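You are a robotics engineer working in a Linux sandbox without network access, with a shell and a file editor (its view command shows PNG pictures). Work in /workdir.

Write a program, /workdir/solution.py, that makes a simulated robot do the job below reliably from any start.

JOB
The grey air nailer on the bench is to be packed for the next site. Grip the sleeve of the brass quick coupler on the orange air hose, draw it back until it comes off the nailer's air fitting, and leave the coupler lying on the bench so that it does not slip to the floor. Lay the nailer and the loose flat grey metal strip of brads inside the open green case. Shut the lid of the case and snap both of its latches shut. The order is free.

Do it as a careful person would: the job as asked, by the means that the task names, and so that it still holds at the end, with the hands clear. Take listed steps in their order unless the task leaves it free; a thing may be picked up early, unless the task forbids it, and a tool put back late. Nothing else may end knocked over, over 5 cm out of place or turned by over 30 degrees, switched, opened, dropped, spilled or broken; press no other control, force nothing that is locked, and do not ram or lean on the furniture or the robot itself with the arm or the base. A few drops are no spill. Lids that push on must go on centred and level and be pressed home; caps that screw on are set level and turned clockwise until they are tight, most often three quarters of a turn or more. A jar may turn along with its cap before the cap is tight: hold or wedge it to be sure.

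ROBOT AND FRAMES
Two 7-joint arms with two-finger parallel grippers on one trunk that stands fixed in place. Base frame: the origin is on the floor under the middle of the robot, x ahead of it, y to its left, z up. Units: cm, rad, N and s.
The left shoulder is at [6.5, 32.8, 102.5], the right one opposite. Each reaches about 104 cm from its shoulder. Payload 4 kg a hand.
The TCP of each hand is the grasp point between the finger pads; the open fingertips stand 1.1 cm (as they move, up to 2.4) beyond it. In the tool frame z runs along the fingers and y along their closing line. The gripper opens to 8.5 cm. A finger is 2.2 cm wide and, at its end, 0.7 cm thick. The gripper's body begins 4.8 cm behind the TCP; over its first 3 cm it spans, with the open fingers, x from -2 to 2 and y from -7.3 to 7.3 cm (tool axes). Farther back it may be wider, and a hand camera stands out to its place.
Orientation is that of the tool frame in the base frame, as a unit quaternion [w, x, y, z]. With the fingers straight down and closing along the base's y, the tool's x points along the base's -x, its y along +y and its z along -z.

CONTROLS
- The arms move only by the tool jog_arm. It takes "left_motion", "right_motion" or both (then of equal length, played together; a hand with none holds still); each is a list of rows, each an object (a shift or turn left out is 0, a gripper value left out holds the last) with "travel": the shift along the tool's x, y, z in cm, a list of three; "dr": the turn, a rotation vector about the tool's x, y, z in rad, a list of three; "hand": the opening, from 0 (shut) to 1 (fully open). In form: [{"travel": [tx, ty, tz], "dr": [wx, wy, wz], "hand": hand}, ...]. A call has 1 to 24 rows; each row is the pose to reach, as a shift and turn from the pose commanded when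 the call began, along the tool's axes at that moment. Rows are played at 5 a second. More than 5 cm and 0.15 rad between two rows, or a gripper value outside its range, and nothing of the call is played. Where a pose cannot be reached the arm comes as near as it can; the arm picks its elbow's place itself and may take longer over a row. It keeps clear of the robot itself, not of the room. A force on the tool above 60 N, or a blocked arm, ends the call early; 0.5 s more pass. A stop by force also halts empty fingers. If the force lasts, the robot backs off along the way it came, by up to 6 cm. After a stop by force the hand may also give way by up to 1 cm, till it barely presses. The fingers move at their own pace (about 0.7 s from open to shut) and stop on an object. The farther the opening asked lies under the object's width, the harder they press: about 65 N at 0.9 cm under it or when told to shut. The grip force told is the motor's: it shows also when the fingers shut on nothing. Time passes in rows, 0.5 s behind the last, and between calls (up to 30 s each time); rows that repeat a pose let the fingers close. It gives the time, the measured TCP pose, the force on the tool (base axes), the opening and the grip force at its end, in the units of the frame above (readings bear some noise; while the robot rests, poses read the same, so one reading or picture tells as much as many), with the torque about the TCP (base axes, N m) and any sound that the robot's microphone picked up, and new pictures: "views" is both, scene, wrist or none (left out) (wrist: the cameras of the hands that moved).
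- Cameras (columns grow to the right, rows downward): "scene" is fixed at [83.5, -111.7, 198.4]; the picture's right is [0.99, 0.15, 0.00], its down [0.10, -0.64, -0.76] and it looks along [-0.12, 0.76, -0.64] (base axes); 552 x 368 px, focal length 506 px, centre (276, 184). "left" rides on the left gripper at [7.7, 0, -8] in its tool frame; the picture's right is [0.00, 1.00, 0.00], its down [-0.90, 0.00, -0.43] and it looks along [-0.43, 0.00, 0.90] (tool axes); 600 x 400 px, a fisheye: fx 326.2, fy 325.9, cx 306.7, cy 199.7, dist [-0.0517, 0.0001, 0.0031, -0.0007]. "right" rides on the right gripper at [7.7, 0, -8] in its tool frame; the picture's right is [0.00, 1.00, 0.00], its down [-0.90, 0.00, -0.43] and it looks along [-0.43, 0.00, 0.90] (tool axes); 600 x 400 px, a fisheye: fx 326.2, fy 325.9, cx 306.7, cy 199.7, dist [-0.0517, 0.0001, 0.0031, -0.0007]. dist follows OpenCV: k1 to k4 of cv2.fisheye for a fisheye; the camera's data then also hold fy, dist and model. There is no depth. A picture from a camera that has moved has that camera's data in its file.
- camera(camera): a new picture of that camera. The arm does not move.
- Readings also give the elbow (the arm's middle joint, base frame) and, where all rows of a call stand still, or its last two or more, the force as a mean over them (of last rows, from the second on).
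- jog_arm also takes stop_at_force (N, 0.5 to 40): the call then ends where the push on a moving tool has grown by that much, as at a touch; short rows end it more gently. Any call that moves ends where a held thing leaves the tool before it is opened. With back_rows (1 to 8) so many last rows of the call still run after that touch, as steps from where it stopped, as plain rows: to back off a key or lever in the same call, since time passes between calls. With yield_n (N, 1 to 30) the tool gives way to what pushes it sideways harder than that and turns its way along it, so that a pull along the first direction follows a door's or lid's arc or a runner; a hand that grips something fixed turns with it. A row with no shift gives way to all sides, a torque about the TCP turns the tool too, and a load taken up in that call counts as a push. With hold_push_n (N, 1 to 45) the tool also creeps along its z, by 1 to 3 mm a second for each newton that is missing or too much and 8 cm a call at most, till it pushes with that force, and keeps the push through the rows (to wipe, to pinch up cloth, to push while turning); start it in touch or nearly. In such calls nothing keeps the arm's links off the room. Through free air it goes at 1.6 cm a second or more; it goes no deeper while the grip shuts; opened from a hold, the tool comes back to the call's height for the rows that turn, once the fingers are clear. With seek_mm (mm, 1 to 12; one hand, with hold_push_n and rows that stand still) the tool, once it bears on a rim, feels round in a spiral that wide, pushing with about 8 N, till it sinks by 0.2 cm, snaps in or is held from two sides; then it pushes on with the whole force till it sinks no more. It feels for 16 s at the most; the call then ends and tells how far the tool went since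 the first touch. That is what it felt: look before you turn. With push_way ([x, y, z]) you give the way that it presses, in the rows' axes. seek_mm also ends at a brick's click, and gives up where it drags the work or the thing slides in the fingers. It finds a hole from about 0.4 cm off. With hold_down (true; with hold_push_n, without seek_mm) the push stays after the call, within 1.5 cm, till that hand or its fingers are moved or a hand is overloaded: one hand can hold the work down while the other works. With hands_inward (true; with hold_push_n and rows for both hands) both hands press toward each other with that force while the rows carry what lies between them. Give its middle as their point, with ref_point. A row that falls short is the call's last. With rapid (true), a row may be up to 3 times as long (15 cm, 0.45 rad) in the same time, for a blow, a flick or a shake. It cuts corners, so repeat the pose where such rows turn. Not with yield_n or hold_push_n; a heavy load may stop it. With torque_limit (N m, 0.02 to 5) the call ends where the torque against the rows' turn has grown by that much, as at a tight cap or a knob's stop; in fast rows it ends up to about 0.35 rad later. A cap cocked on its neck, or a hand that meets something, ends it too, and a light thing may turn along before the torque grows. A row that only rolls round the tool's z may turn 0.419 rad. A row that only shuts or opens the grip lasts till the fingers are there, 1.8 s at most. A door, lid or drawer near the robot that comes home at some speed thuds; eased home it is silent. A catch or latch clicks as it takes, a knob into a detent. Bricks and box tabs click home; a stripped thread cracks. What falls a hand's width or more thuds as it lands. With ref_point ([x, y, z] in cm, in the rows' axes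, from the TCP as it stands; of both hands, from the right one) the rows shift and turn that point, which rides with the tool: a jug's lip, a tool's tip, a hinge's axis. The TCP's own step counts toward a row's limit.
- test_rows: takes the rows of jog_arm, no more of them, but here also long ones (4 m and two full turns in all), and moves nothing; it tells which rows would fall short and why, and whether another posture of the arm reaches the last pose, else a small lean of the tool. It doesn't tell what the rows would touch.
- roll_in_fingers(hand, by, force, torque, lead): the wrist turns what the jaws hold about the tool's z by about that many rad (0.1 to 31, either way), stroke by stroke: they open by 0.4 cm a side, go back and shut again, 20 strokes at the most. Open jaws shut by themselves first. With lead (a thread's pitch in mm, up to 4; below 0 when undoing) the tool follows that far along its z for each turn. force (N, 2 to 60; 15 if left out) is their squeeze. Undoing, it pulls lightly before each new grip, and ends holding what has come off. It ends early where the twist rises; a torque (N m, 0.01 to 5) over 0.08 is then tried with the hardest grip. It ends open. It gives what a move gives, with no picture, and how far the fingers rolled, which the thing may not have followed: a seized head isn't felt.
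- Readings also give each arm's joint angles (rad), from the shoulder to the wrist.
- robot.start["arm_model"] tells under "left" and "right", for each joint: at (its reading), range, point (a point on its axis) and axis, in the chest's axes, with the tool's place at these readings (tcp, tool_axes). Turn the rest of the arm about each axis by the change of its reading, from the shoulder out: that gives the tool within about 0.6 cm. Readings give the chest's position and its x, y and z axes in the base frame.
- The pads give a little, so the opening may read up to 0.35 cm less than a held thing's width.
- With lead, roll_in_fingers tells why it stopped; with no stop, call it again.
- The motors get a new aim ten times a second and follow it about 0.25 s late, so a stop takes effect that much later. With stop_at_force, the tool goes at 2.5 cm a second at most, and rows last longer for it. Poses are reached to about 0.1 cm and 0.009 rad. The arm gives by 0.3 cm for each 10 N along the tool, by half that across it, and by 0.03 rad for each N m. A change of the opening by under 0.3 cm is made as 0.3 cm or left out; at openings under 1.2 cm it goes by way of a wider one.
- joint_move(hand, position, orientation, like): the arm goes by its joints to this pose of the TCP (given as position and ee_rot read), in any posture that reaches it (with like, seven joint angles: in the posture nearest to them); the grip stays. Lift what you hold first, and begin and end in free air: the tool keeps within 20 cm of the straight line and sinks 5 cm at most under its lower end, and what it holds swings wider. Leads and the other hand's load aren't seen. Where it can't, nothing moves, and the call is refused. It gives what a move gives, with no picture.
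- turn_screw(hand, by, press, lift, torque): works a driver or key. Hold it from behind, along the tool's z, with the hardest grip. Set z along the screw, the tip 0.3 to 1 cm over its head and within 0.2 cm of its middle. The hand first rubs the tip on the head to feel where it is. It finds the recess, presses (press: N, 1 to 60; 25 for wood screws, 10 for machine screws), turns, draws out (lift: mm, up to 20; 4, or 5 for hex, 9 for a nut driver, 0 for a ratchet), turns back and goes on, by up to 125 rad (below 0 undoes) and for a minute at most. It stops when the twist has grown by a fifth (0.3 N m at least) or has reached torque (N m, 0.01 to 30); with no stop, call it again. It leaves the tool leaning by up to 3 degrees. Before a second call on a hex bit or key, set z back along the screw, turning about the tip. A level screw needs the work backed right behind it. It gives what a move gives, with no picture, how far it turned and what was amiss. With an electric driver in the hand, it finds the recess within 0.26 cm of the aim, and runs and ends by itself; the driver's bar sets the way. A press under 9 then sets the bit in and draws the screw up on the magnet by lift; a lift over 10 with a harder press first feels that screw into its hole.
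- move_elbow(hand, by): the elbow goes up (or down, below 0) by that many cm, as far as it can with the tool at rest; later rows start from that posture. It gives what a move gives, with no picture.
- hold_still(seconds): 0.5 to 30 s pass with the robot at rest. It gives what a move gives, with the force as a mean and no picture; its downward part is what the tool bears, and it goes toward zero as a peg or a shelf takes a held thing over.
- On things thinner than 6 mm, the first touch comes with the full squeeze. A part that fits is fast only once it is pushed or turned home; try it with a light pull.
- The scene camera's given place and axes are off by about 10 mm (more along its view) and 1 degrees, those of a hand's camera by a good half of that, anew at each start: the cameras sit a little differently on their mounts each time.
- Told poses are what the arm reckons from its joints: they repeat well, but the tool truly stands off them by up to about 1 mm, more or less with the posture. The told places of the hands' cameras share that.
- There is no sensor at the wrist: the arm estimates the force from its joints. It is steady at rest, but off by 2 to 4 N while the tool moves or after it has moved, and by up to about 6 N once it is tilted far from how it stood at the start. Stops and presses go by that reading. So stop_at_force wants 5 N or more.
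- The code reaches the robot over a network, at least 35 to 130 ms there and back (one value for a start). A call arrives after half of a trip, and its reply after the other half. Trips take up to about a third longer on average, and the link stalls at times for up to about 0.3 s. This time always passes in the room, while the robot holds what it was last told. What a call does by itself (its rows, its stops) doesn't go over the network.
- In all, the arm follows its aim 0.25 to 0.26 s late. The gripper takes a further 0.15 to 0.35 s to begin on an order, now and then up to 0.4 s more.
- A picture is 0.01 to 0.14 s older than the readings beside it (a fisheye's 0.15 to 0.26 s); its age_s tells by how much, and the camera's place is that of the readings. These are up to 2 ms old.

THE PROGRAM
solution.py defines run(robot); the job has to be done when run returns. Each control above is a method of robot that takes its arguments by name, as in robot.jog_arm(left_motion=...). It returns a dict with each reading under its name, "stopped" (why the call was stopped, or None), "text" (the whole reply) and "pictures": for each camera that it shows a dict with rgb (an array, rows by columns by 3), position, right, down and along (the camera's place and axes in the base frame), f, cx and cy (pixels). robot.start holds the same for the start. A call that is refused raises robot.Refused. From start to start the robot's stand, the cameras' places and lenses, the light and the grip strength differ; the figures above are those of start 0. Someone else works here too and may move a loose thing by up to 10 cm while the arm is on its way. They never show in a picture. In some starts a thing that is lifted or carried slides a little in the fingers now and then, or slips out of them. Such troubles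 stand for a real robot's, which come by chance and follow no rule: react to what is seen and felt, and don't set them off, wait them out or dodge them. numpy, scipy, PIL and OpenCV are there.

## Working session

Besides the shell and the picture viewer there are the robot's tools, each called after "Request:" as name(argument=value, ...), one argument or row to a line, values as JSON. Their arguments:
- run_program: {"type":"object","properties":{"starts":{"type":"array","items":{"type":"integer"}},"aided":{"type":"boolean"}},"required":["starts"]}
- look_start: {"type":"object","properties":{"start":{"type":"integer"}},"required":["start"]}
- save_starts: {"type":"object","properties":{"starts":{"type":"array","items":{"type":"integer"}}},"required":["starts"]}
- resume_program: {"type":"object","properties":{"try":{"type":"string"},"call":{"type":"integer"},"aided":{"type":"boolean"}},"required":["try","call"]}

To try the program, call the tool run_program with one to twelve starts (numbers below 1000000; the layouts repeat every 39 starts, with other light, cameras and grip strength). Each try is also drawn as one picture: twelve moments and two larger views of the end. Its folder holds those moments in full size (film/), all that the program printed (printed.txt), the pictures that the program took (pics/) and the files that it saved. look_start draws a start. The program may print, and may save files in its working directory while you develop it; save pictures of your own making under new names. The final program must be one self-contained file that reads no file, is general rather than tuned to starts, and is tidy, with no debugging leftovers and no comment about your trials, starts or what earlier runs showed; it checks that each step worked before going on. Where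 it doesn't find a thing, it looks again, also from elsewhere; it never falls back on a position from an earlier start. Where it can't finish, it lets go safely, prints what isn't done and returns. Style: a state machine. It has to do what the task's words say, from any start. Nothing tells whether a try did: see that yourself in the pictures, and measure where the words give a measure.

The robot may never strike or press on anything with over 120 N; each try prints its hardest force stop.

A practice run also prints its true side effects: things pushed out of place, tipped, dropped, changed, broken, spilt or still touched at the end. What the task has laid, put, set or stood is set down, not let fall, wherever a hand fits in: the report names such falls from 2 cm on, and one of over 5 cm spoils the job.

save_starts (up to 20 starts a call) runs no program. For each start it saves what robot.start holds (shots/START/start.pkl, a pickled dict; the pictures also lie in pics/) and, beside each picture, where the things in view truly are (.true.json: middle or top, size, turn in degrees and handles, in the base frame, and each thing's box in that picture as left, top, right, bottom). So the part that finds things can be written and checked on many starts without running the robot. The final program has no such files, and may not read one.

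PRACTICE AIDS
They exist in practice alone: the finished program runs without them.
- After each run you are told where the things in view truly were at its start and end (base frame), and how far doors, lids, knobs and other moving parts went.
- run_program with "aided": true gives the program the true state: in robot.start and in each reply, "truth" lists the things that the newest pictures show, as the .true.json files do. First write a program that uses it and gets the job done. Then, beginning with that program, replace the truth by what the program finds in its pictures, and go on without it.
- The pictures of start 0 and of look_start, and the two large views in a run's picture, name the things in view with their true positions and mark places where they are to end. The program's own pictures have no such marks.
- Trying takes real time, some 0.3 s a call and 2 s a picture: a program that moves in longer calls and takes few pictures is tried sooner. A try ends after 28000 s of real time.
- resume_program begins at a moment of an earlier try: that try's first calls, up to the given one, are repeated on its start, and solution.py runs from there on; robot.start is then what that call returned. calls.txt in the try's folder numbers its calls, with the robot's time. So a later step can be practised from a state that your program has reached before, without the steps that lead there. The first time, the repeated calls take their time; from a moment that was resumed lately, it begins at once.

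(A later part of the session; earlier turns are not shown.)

View /workdir/runs/039_start545115/film.png

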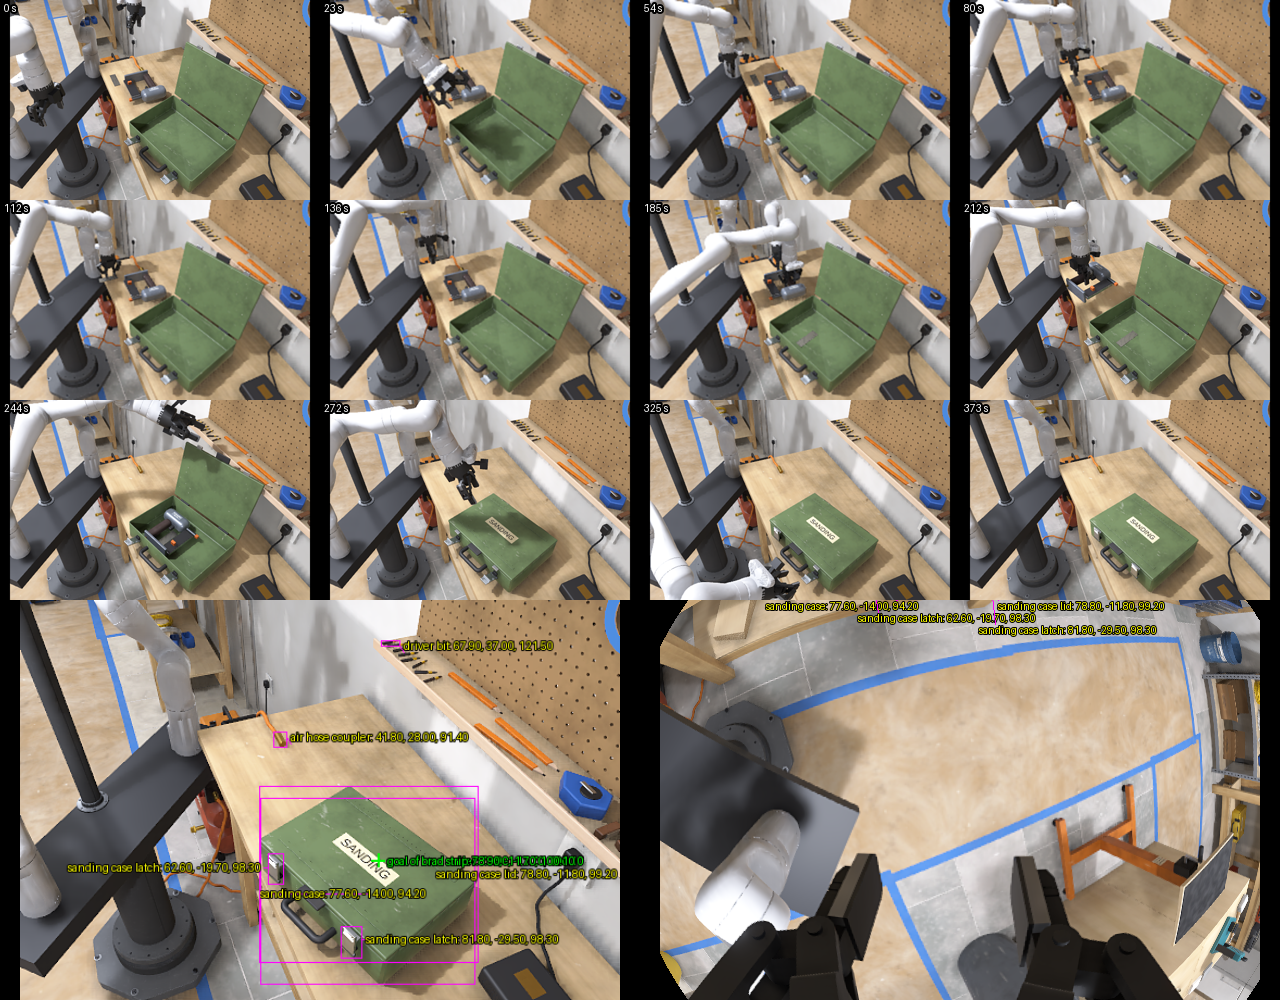

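View /workdir/runs/039_start581505/film.png

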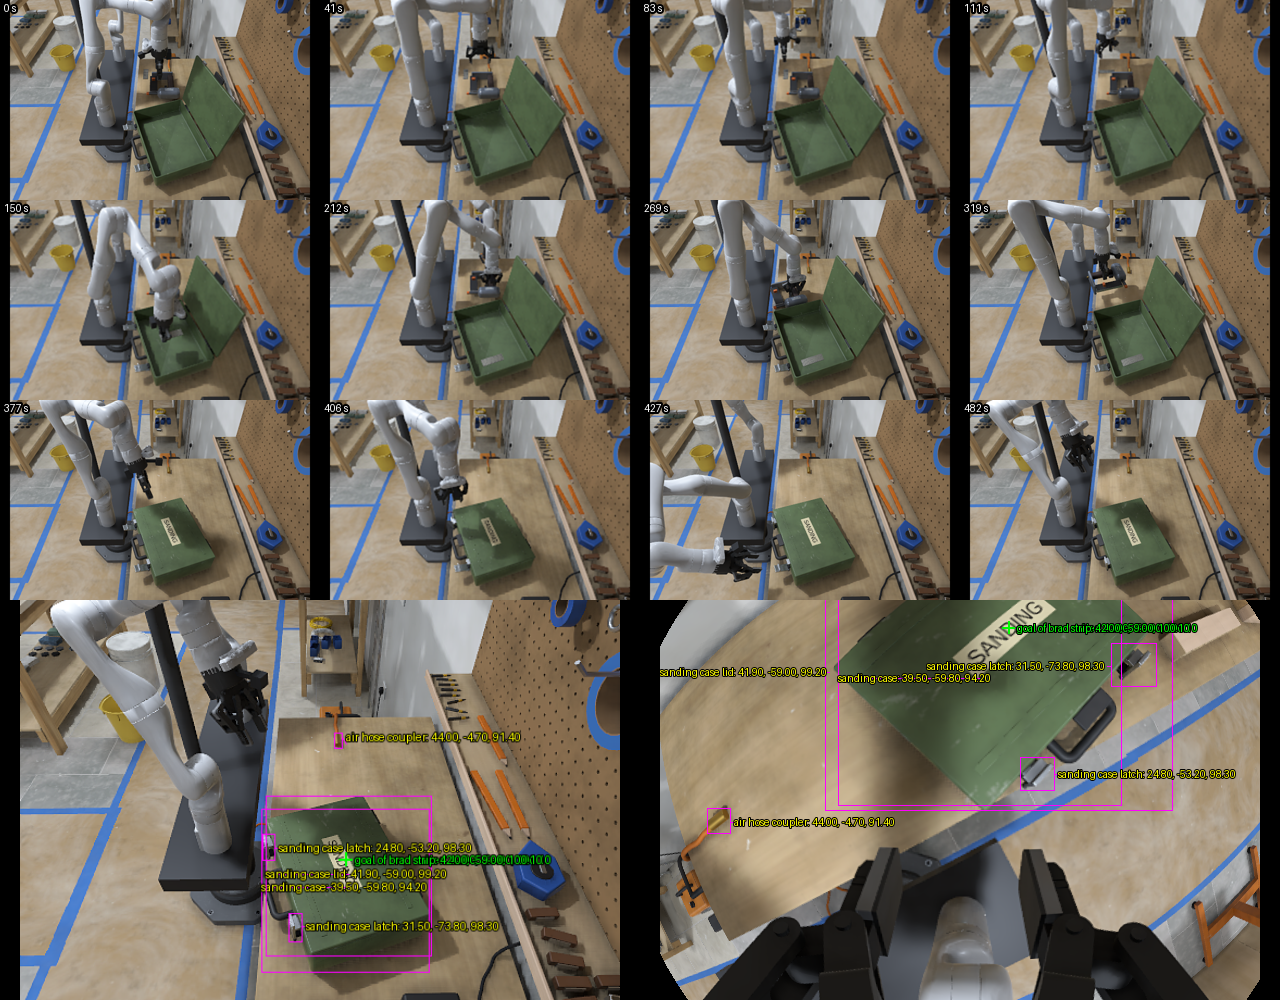

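```bash
cd /workdir && python3 - <<'EOF'
from PIL import Image, ImageDraw
d='/workdir/runs/039_start581505/pics/'
rows=[('122_right','148_right','150_scene'),('169_right','176_right','178_scene'),('197_right','204_right','206_scene')]
W=Image.new('RGB',(3*480,3*320))
for r,row in enumerate(rows):
    for c,n in enumerate(row):
        im=Image.open(d+n+'.png').convert('RGB')
        if 'scene' in n: im=im.crop((170,40,410,200))
        im=im.resize((480,320),Image.LANCZOS); ImageDraw.Draw(im).text((4,4),n,fill='yellow'); W.paste(im,(480*c,320*r))
W.save('/workdir/view/askew.png')
EOF
```

```text
(no output)
```

View /workdir/view/askew.png

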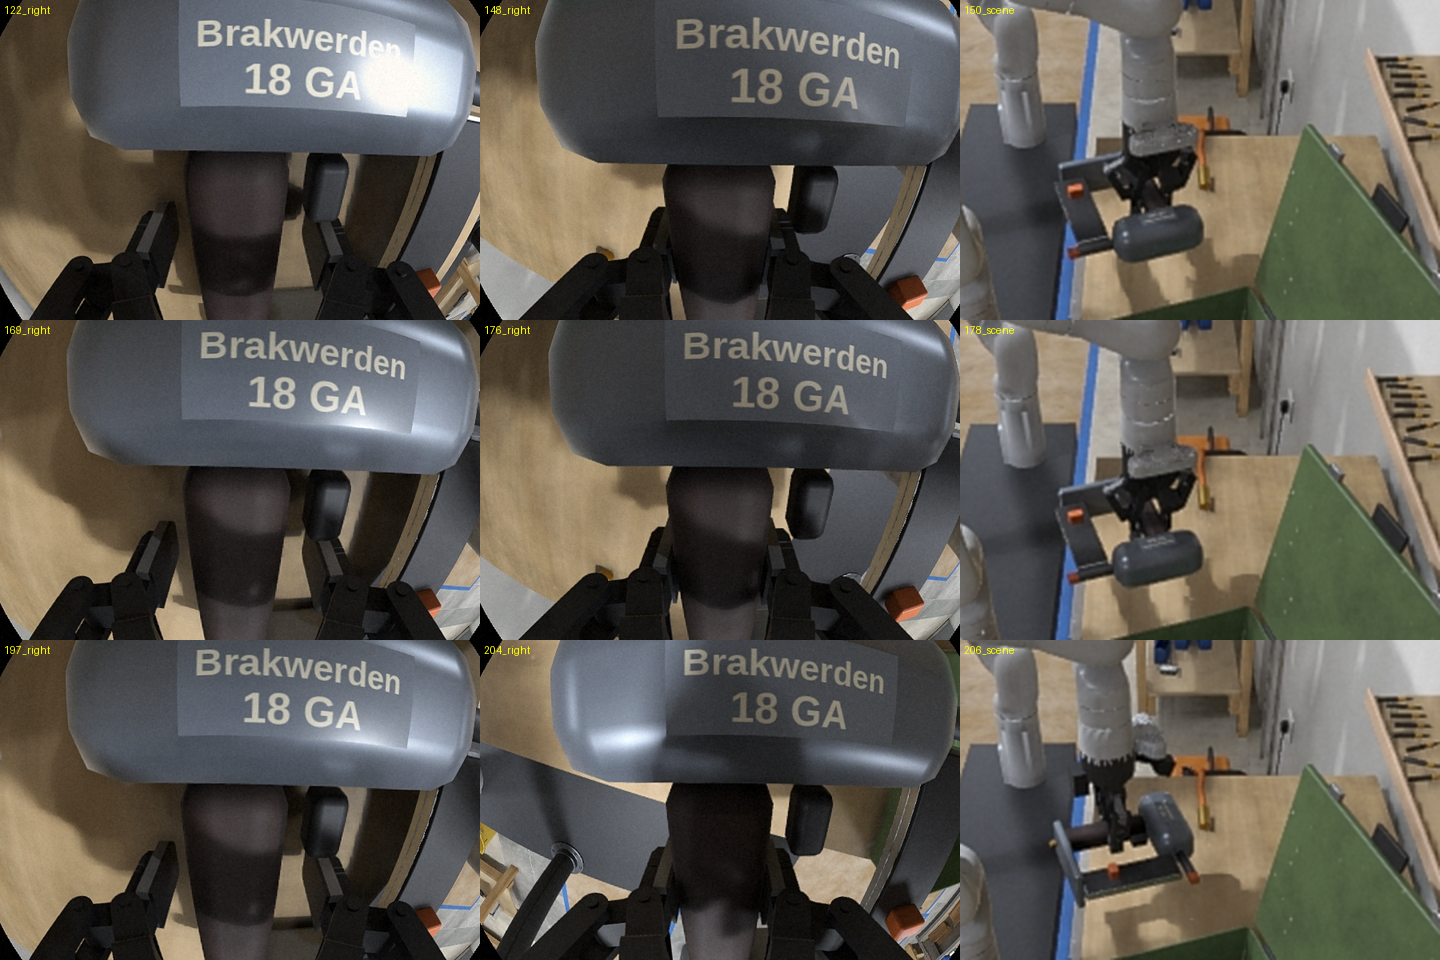

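```bash
cd /workdir && md5sum solution.py dev/final_a.py && wc -l solution.py && grep -nE "open\(|pickle|truth|imwrite|imread|\.save\(|np\.load" solution.py; ls -d runs/* 2>/dev/null | tail -5; ls; ls -la view/end039.png view/packed039.png
```

```text
62d840e06d7a75353a4d992ae32132f6  solution.py
62d840e06d7a75353a4d992ae32132f6  dev/final_a.py
1221 solution.py
runs/039_start581505
runs/039_start593635
runs/039_start605765
runs/039_start617895
runs/039_start630025
dev
pics
runs
shots
solution.py
start0
view
-rw-r--r-- 1 agent agent 2573475 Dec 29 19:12 view/end039.png
-rw-r--r-- 1 agent agent 2555099 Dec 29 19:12 view/packed039.png
```

View /workdir/view/end039.png

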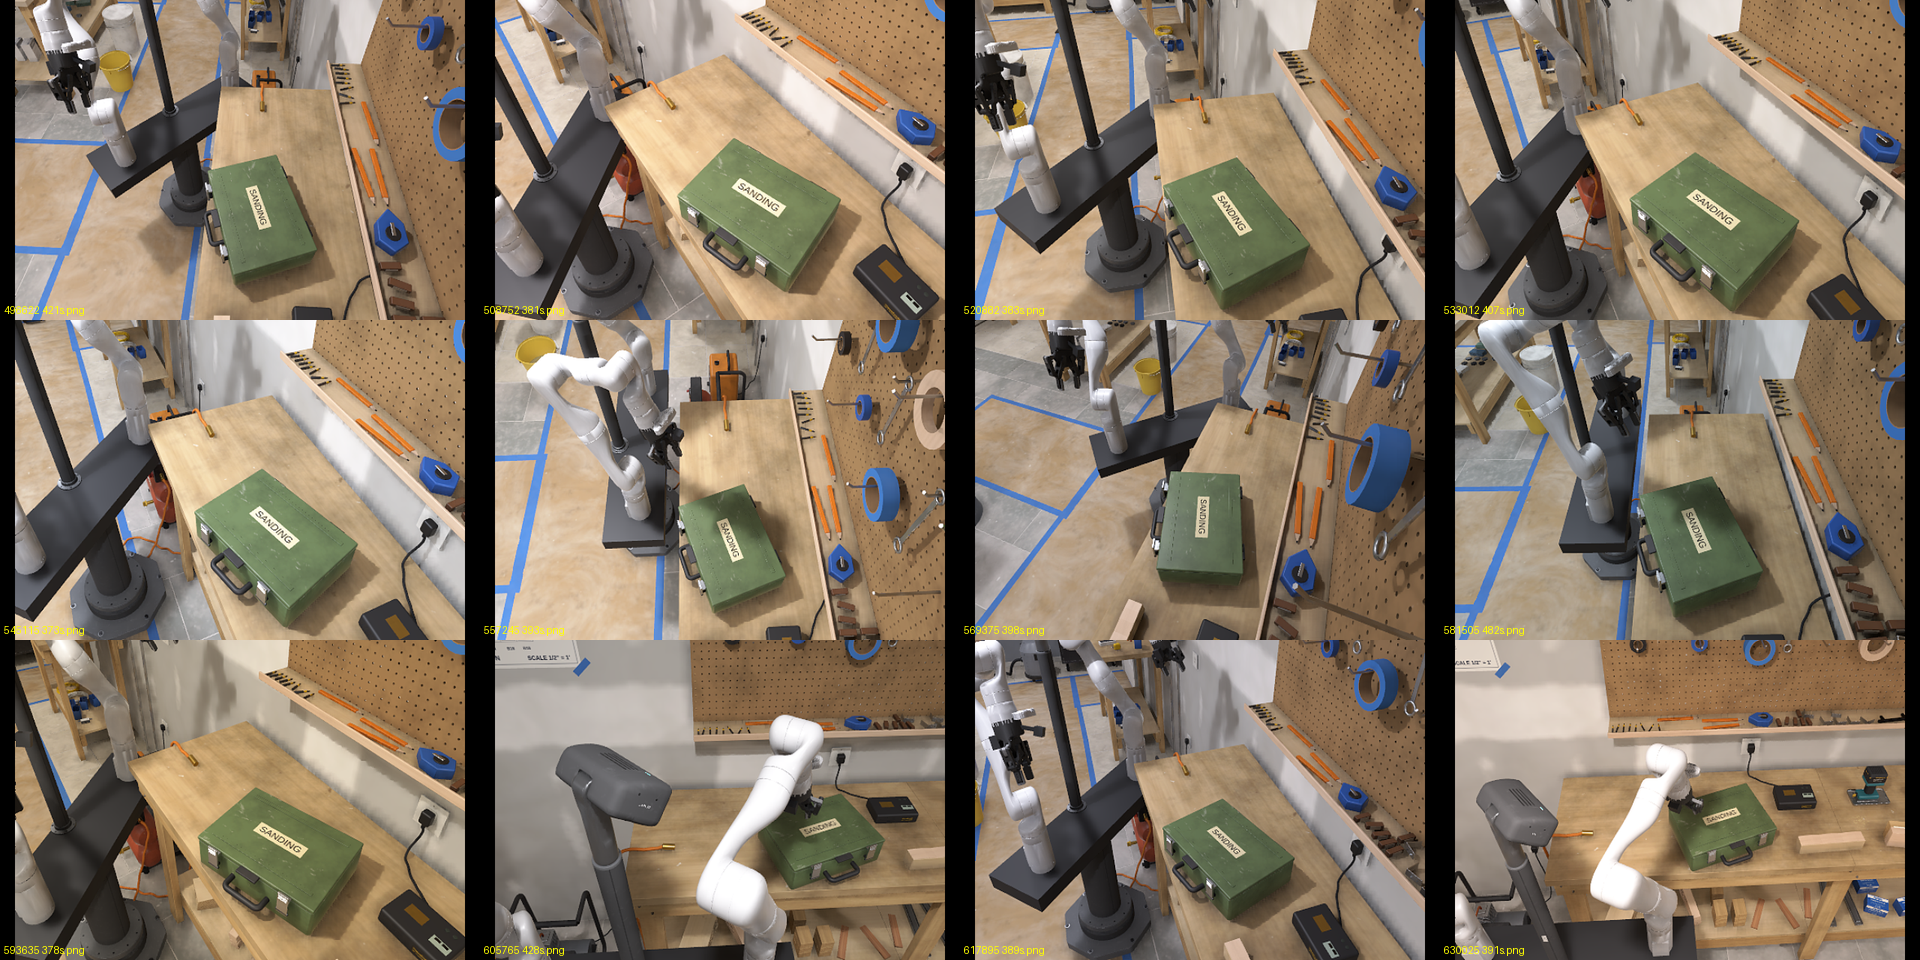

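View /workdir/view/packed039.png

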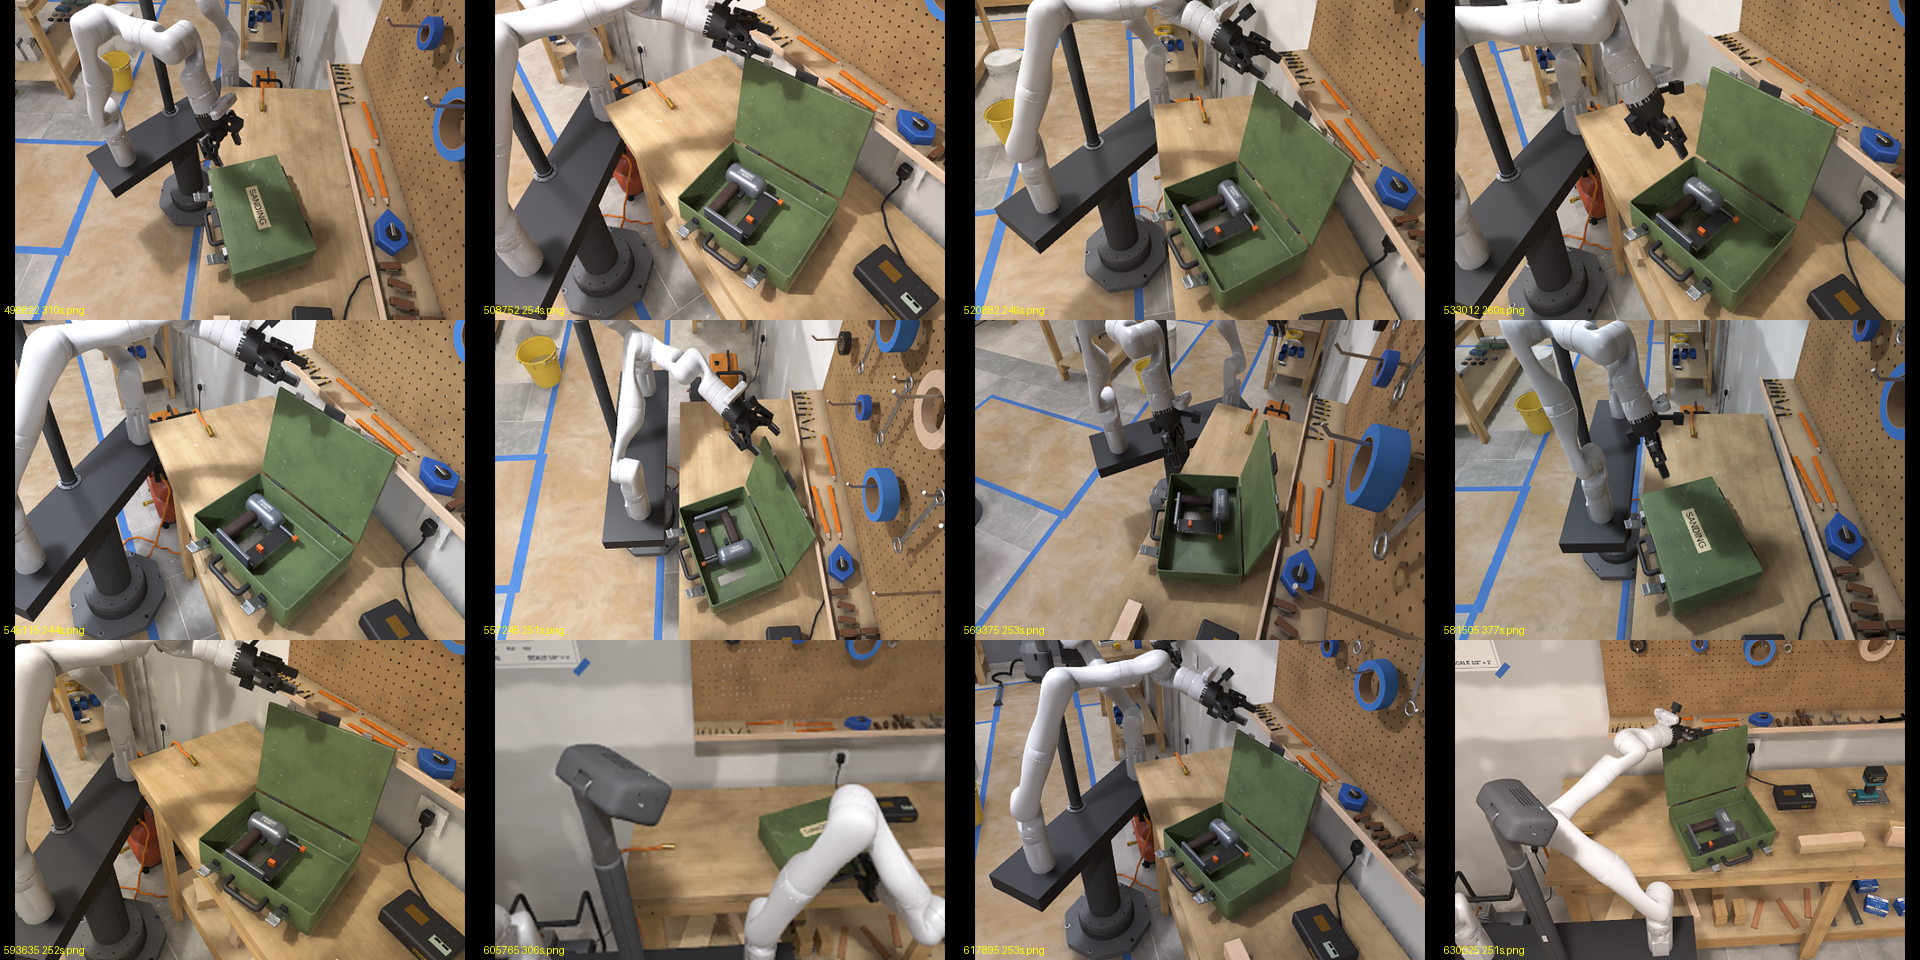

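```bash
cd /workdir && ls runs/039_start496622 runs/039_start496622/film; ls runs/039_start496622/pics | wc -l; for d in runs/038_* runs/039_*; do echo "== $d calls=$(wc -l < $d/calls.txt)"; cat $d/printed.txt | tail -8; done
```

```text
runs/039_start496622:
calls.txt
film
film.png
pics
printed.txt
solution.py

runs/039_start496622/film:
00_0s.png
01_31s.png
02_60s.png
03_93s.png
04_130s.png
05_181s.png
06_221s.png
07_266s.png
08_310s.png
09_360s.png
10_386s.png
11_421s.png
100
== runs/038_start351062 calls=229
the nailer is packed
== runs/038_start363192 calls=230
the nailer is packed
== runs/038_start375322 calls=234
the nailer is packed
== runs/038_start387452 calls=230
the nailer is packed
== runs/038_start399582 calls=234
the nailer is packed
== runs/038_start411712 calls=229
the nailer is packed
== runs/038_start423842 calls=231
the nailer is packed
== runs/038_start435972 calls=229
the nailer is packed
== runs/038_start448102 calls=232
the nailer is packed
== runs/038_start460232 calls=234
the nailer is packed
== runs/038_start472362 calls=227
the nailer is packed
== runs/038_start484492 calls=237
the nailer is packed
== runs/039_start496622 calls=249
the nailer is packed
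== runs/039_start508752 calls=229
the nailer is packed
== runs/039_start520882 calls=235
the nailer is packed
== runs/039_start533012 calls=229
the nailer is packed
== runs/039_start545115 calls=234
the nailer is packed
== runs/039_start557245 calls=228
the nailer is packed
== runs/039_start569375 calls=232
the nailer is packed
== runs/039_start581505 calls=278
stow_nailer: the nailer hangs askew in the fingers
stow_nailer: the nailer hangs askew in the fingers
the nailer is packed
== runs/039_start593635 calls=227
the nailer is packed
== runs/039_start605765 calls=247
the nailer is packed
== runs/039_start617895 calls=237
the nailer is packed
== runs/039_start630025 calls=221
the nailer is packed
```

```bash
cd /workdir && cat dev/ends.py; sed -n 1,5p runs/039_start496622/calls.txt; ls runs/039_start496622/pics | tail -30; grep -n "def " solution.py | sed -n 1,140p
```

```text
import sys, glob
from PIL import Image, ImageDraw
run = sys.argv[1]
ds = sorted(glob.glob(f'/workdir/runs/{run}_*'))
for name, pick in (('end', lambda f: f[-1]), ('packed', lambda f: f[8])):
    W = Image.new('RGB', (4 * 480, 3 * 320))
    for k, d in enumerate(ds):
        f = pick(sorted(glob.glob(d + '/film/*')))
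        im = Image.open(f).convert('RGB').resize((480, 320), Image.LANCZOS)
        ImageDraw.Draw(im).text((4, 304), d.split('start')[-1] + ' ' + f.split('_')[-1], fill='yellow')
        W.paste(im, (480 * (k % 4), 320 * (k // 4)))
    W.save(f'/workdir/view/{name}{run}.png')
1 1.1 s hold_still
2 1.2 s camera
3 6.3 s joint_move
4 12.2 s joint_move
5 15.3 s joint_move
189_right.json
189_right.png
191_scene.json
191_scene.png
201_scene.json
201_scene.png
207_right.json
207_right.png
209_scene.json
209_scene.png
211_scene.json
211_scene.png
215_right.json
215_right.png
217_scene.json
217_scene.png
227_right.json
227_right.png
229_scene.json
229_scene.png
246_right.json
246_right.png
248_scene.json
248_scene.png
257_right.json
257_right.png
260_scene.json
260_scene.png
281_left.json
281_left.png
19:def unit(v):
23:def level(v):
28:def rotation(vector):
32:def turn(axis, angle):
36:def axes(z, x):
46:    def __init__(self, p=(0, 0, 0), R=np.eye(3)):
50:    def __matmul__(self, other):
53:    def __add__(self, shift):
56:    def inverse(self):
59:    def at(self, points):
62:    def local(self, points):
65:    def back(self, distance):
68:    def twist_to(self, other):
71:    def steps_to(self, other, stride=4.0, twist=0.13):
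82:    def __init__(self, corners, spacing):
94:    def outline(self, eye):
102:    def crossed(self, eye, rays):
109:    def distance(self, points):
114:def box(xs, ys, zs, radius=0.0):
126:    def __init__(self, colour, grain, *bodies):
131:    def outline(self, eye):
137:    def distance(self, points):
150:def lid_frame(angle):
154:def case_shape(lid_angle):
185:def finger_reach(opening):
190:def finger_points(opening):
206:def ramp(value, zero, one):
213:    def __init__(self, picture, mount=Pose(), hand=None, opening=0.0):
236:    def cover(self, corners, margin):
245:    def without(self, shape, pose):
251:    def mount(self):
255:    def project(self, points):
267:    def sample(self, colour, points):
274:    def area(self, colour, pose, half_size, step=0.25):
280:    def edge_gaps(self, shape, pose, stride):
299:def fit(views, shapes, poses, spread, strides=(3, 3, 2, 2, 1, 1, 1), calibrate=False):
328:def agreement(views, shape, pose, slack=2.0):
334:def best_fit(views, shape, guesses, spread):
340:def seek(views, shape, centre, radius, spread=ON_BENCH, headings=range(0, 360, 10)):
364:def check(condition, complaint):
372:    def __init__(self, robot):
375:    def call(self, control, **arguments):
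384:    def heard(self, sound):
393:    def __init__(self, link, name):
404:    def reading(self, name):
408:    def pose(self):
412:    def joints(self):
416:    def force(self):
420:    def opening(self):
423:    def stretch(self, pose):
427:    def reaching(self, pose, back=0.0):
433:    def chain(self, postures):
444:    def solve(self, postures, pose, rounds):
458:    def balls(self, postures):
465:    def bodies(self):
471:    def jog(self, rows, **options):
474:    def move(self, *waypoints, stride=4.0, twist=0.13, opening=None, touch=None):
498:    def shift(self, by, **options):
501:    def grip(self, opening):
505:    def take(self, name, width, squeeze=WIDEST):
511:    def check_load(self):
517:    def lower(self, goal, slack=0.9):
525:    def bear_down(self, force):
530:    def swing(self, posture):
555:    def __init__(self, arms):
559:    def clearance(self, arm, postures, lid_open):
572:    def rate(self, arm, path, lid_open):
592:    def route(self, arm, goal):
606:    def begin(self, arm, options, moves_lid=False):
622:def leaning(lean, camera_side=1):
627:def heading(direction):
639:def at_tab(angle, side):
650:def under_latch(pivot, elevation, skew, radius=5.3):
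656:def over_latch(pivot, lean, camera_side):
669:    def __init__(self, robot):
678:    def run(self):
697:    def done(self, part):
704:    def case(self):
708:    def bench(self):
711:    def in_case(self, shape, pose):
716:    def view(self, camera):
727:    def look(self, spot, distance, rolls=(0, 45, -45, 90, -90), lean=0, arm=None):
741:    def track(views, shape, guess, need):
748:    def search(self, shape, height, last, need):
767:    def fit_case(self, views, shape):
777:    def find_case(self, *views):
785:    def park(self, arm):
791:    def let_go(self):
806:    def withdraw(self):
816:    def survey(self):
848:    def for_strip(self, view):
855:    def locate_strip(self):
859:    def find_edge(self):
866:        def tip(out, aside, height):
891:    def strip_by_edge(self):
896:    def room(self, points):
900:    def slide_strip(self):
944:    def stow_strip(self):
982:    def nailer_way(self, nailer, berth, grip):
984:        def posed(middle, R):
999:    def grip_nailer(self):
1042:    def fetch_nailer(self):
1060:    def uncouple(self):
1095:    def follow_load(self, view):
1106:    def stow_nailer(self):
1129:    def shut_lid(self):
1157:    def next_latch(self):
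1164:    def raise_latch(self):
1169:        def sweep(skew):
1182:    def snap_latch(self):
1211:    def check_coupler(self):
1220:def run(robot):
```

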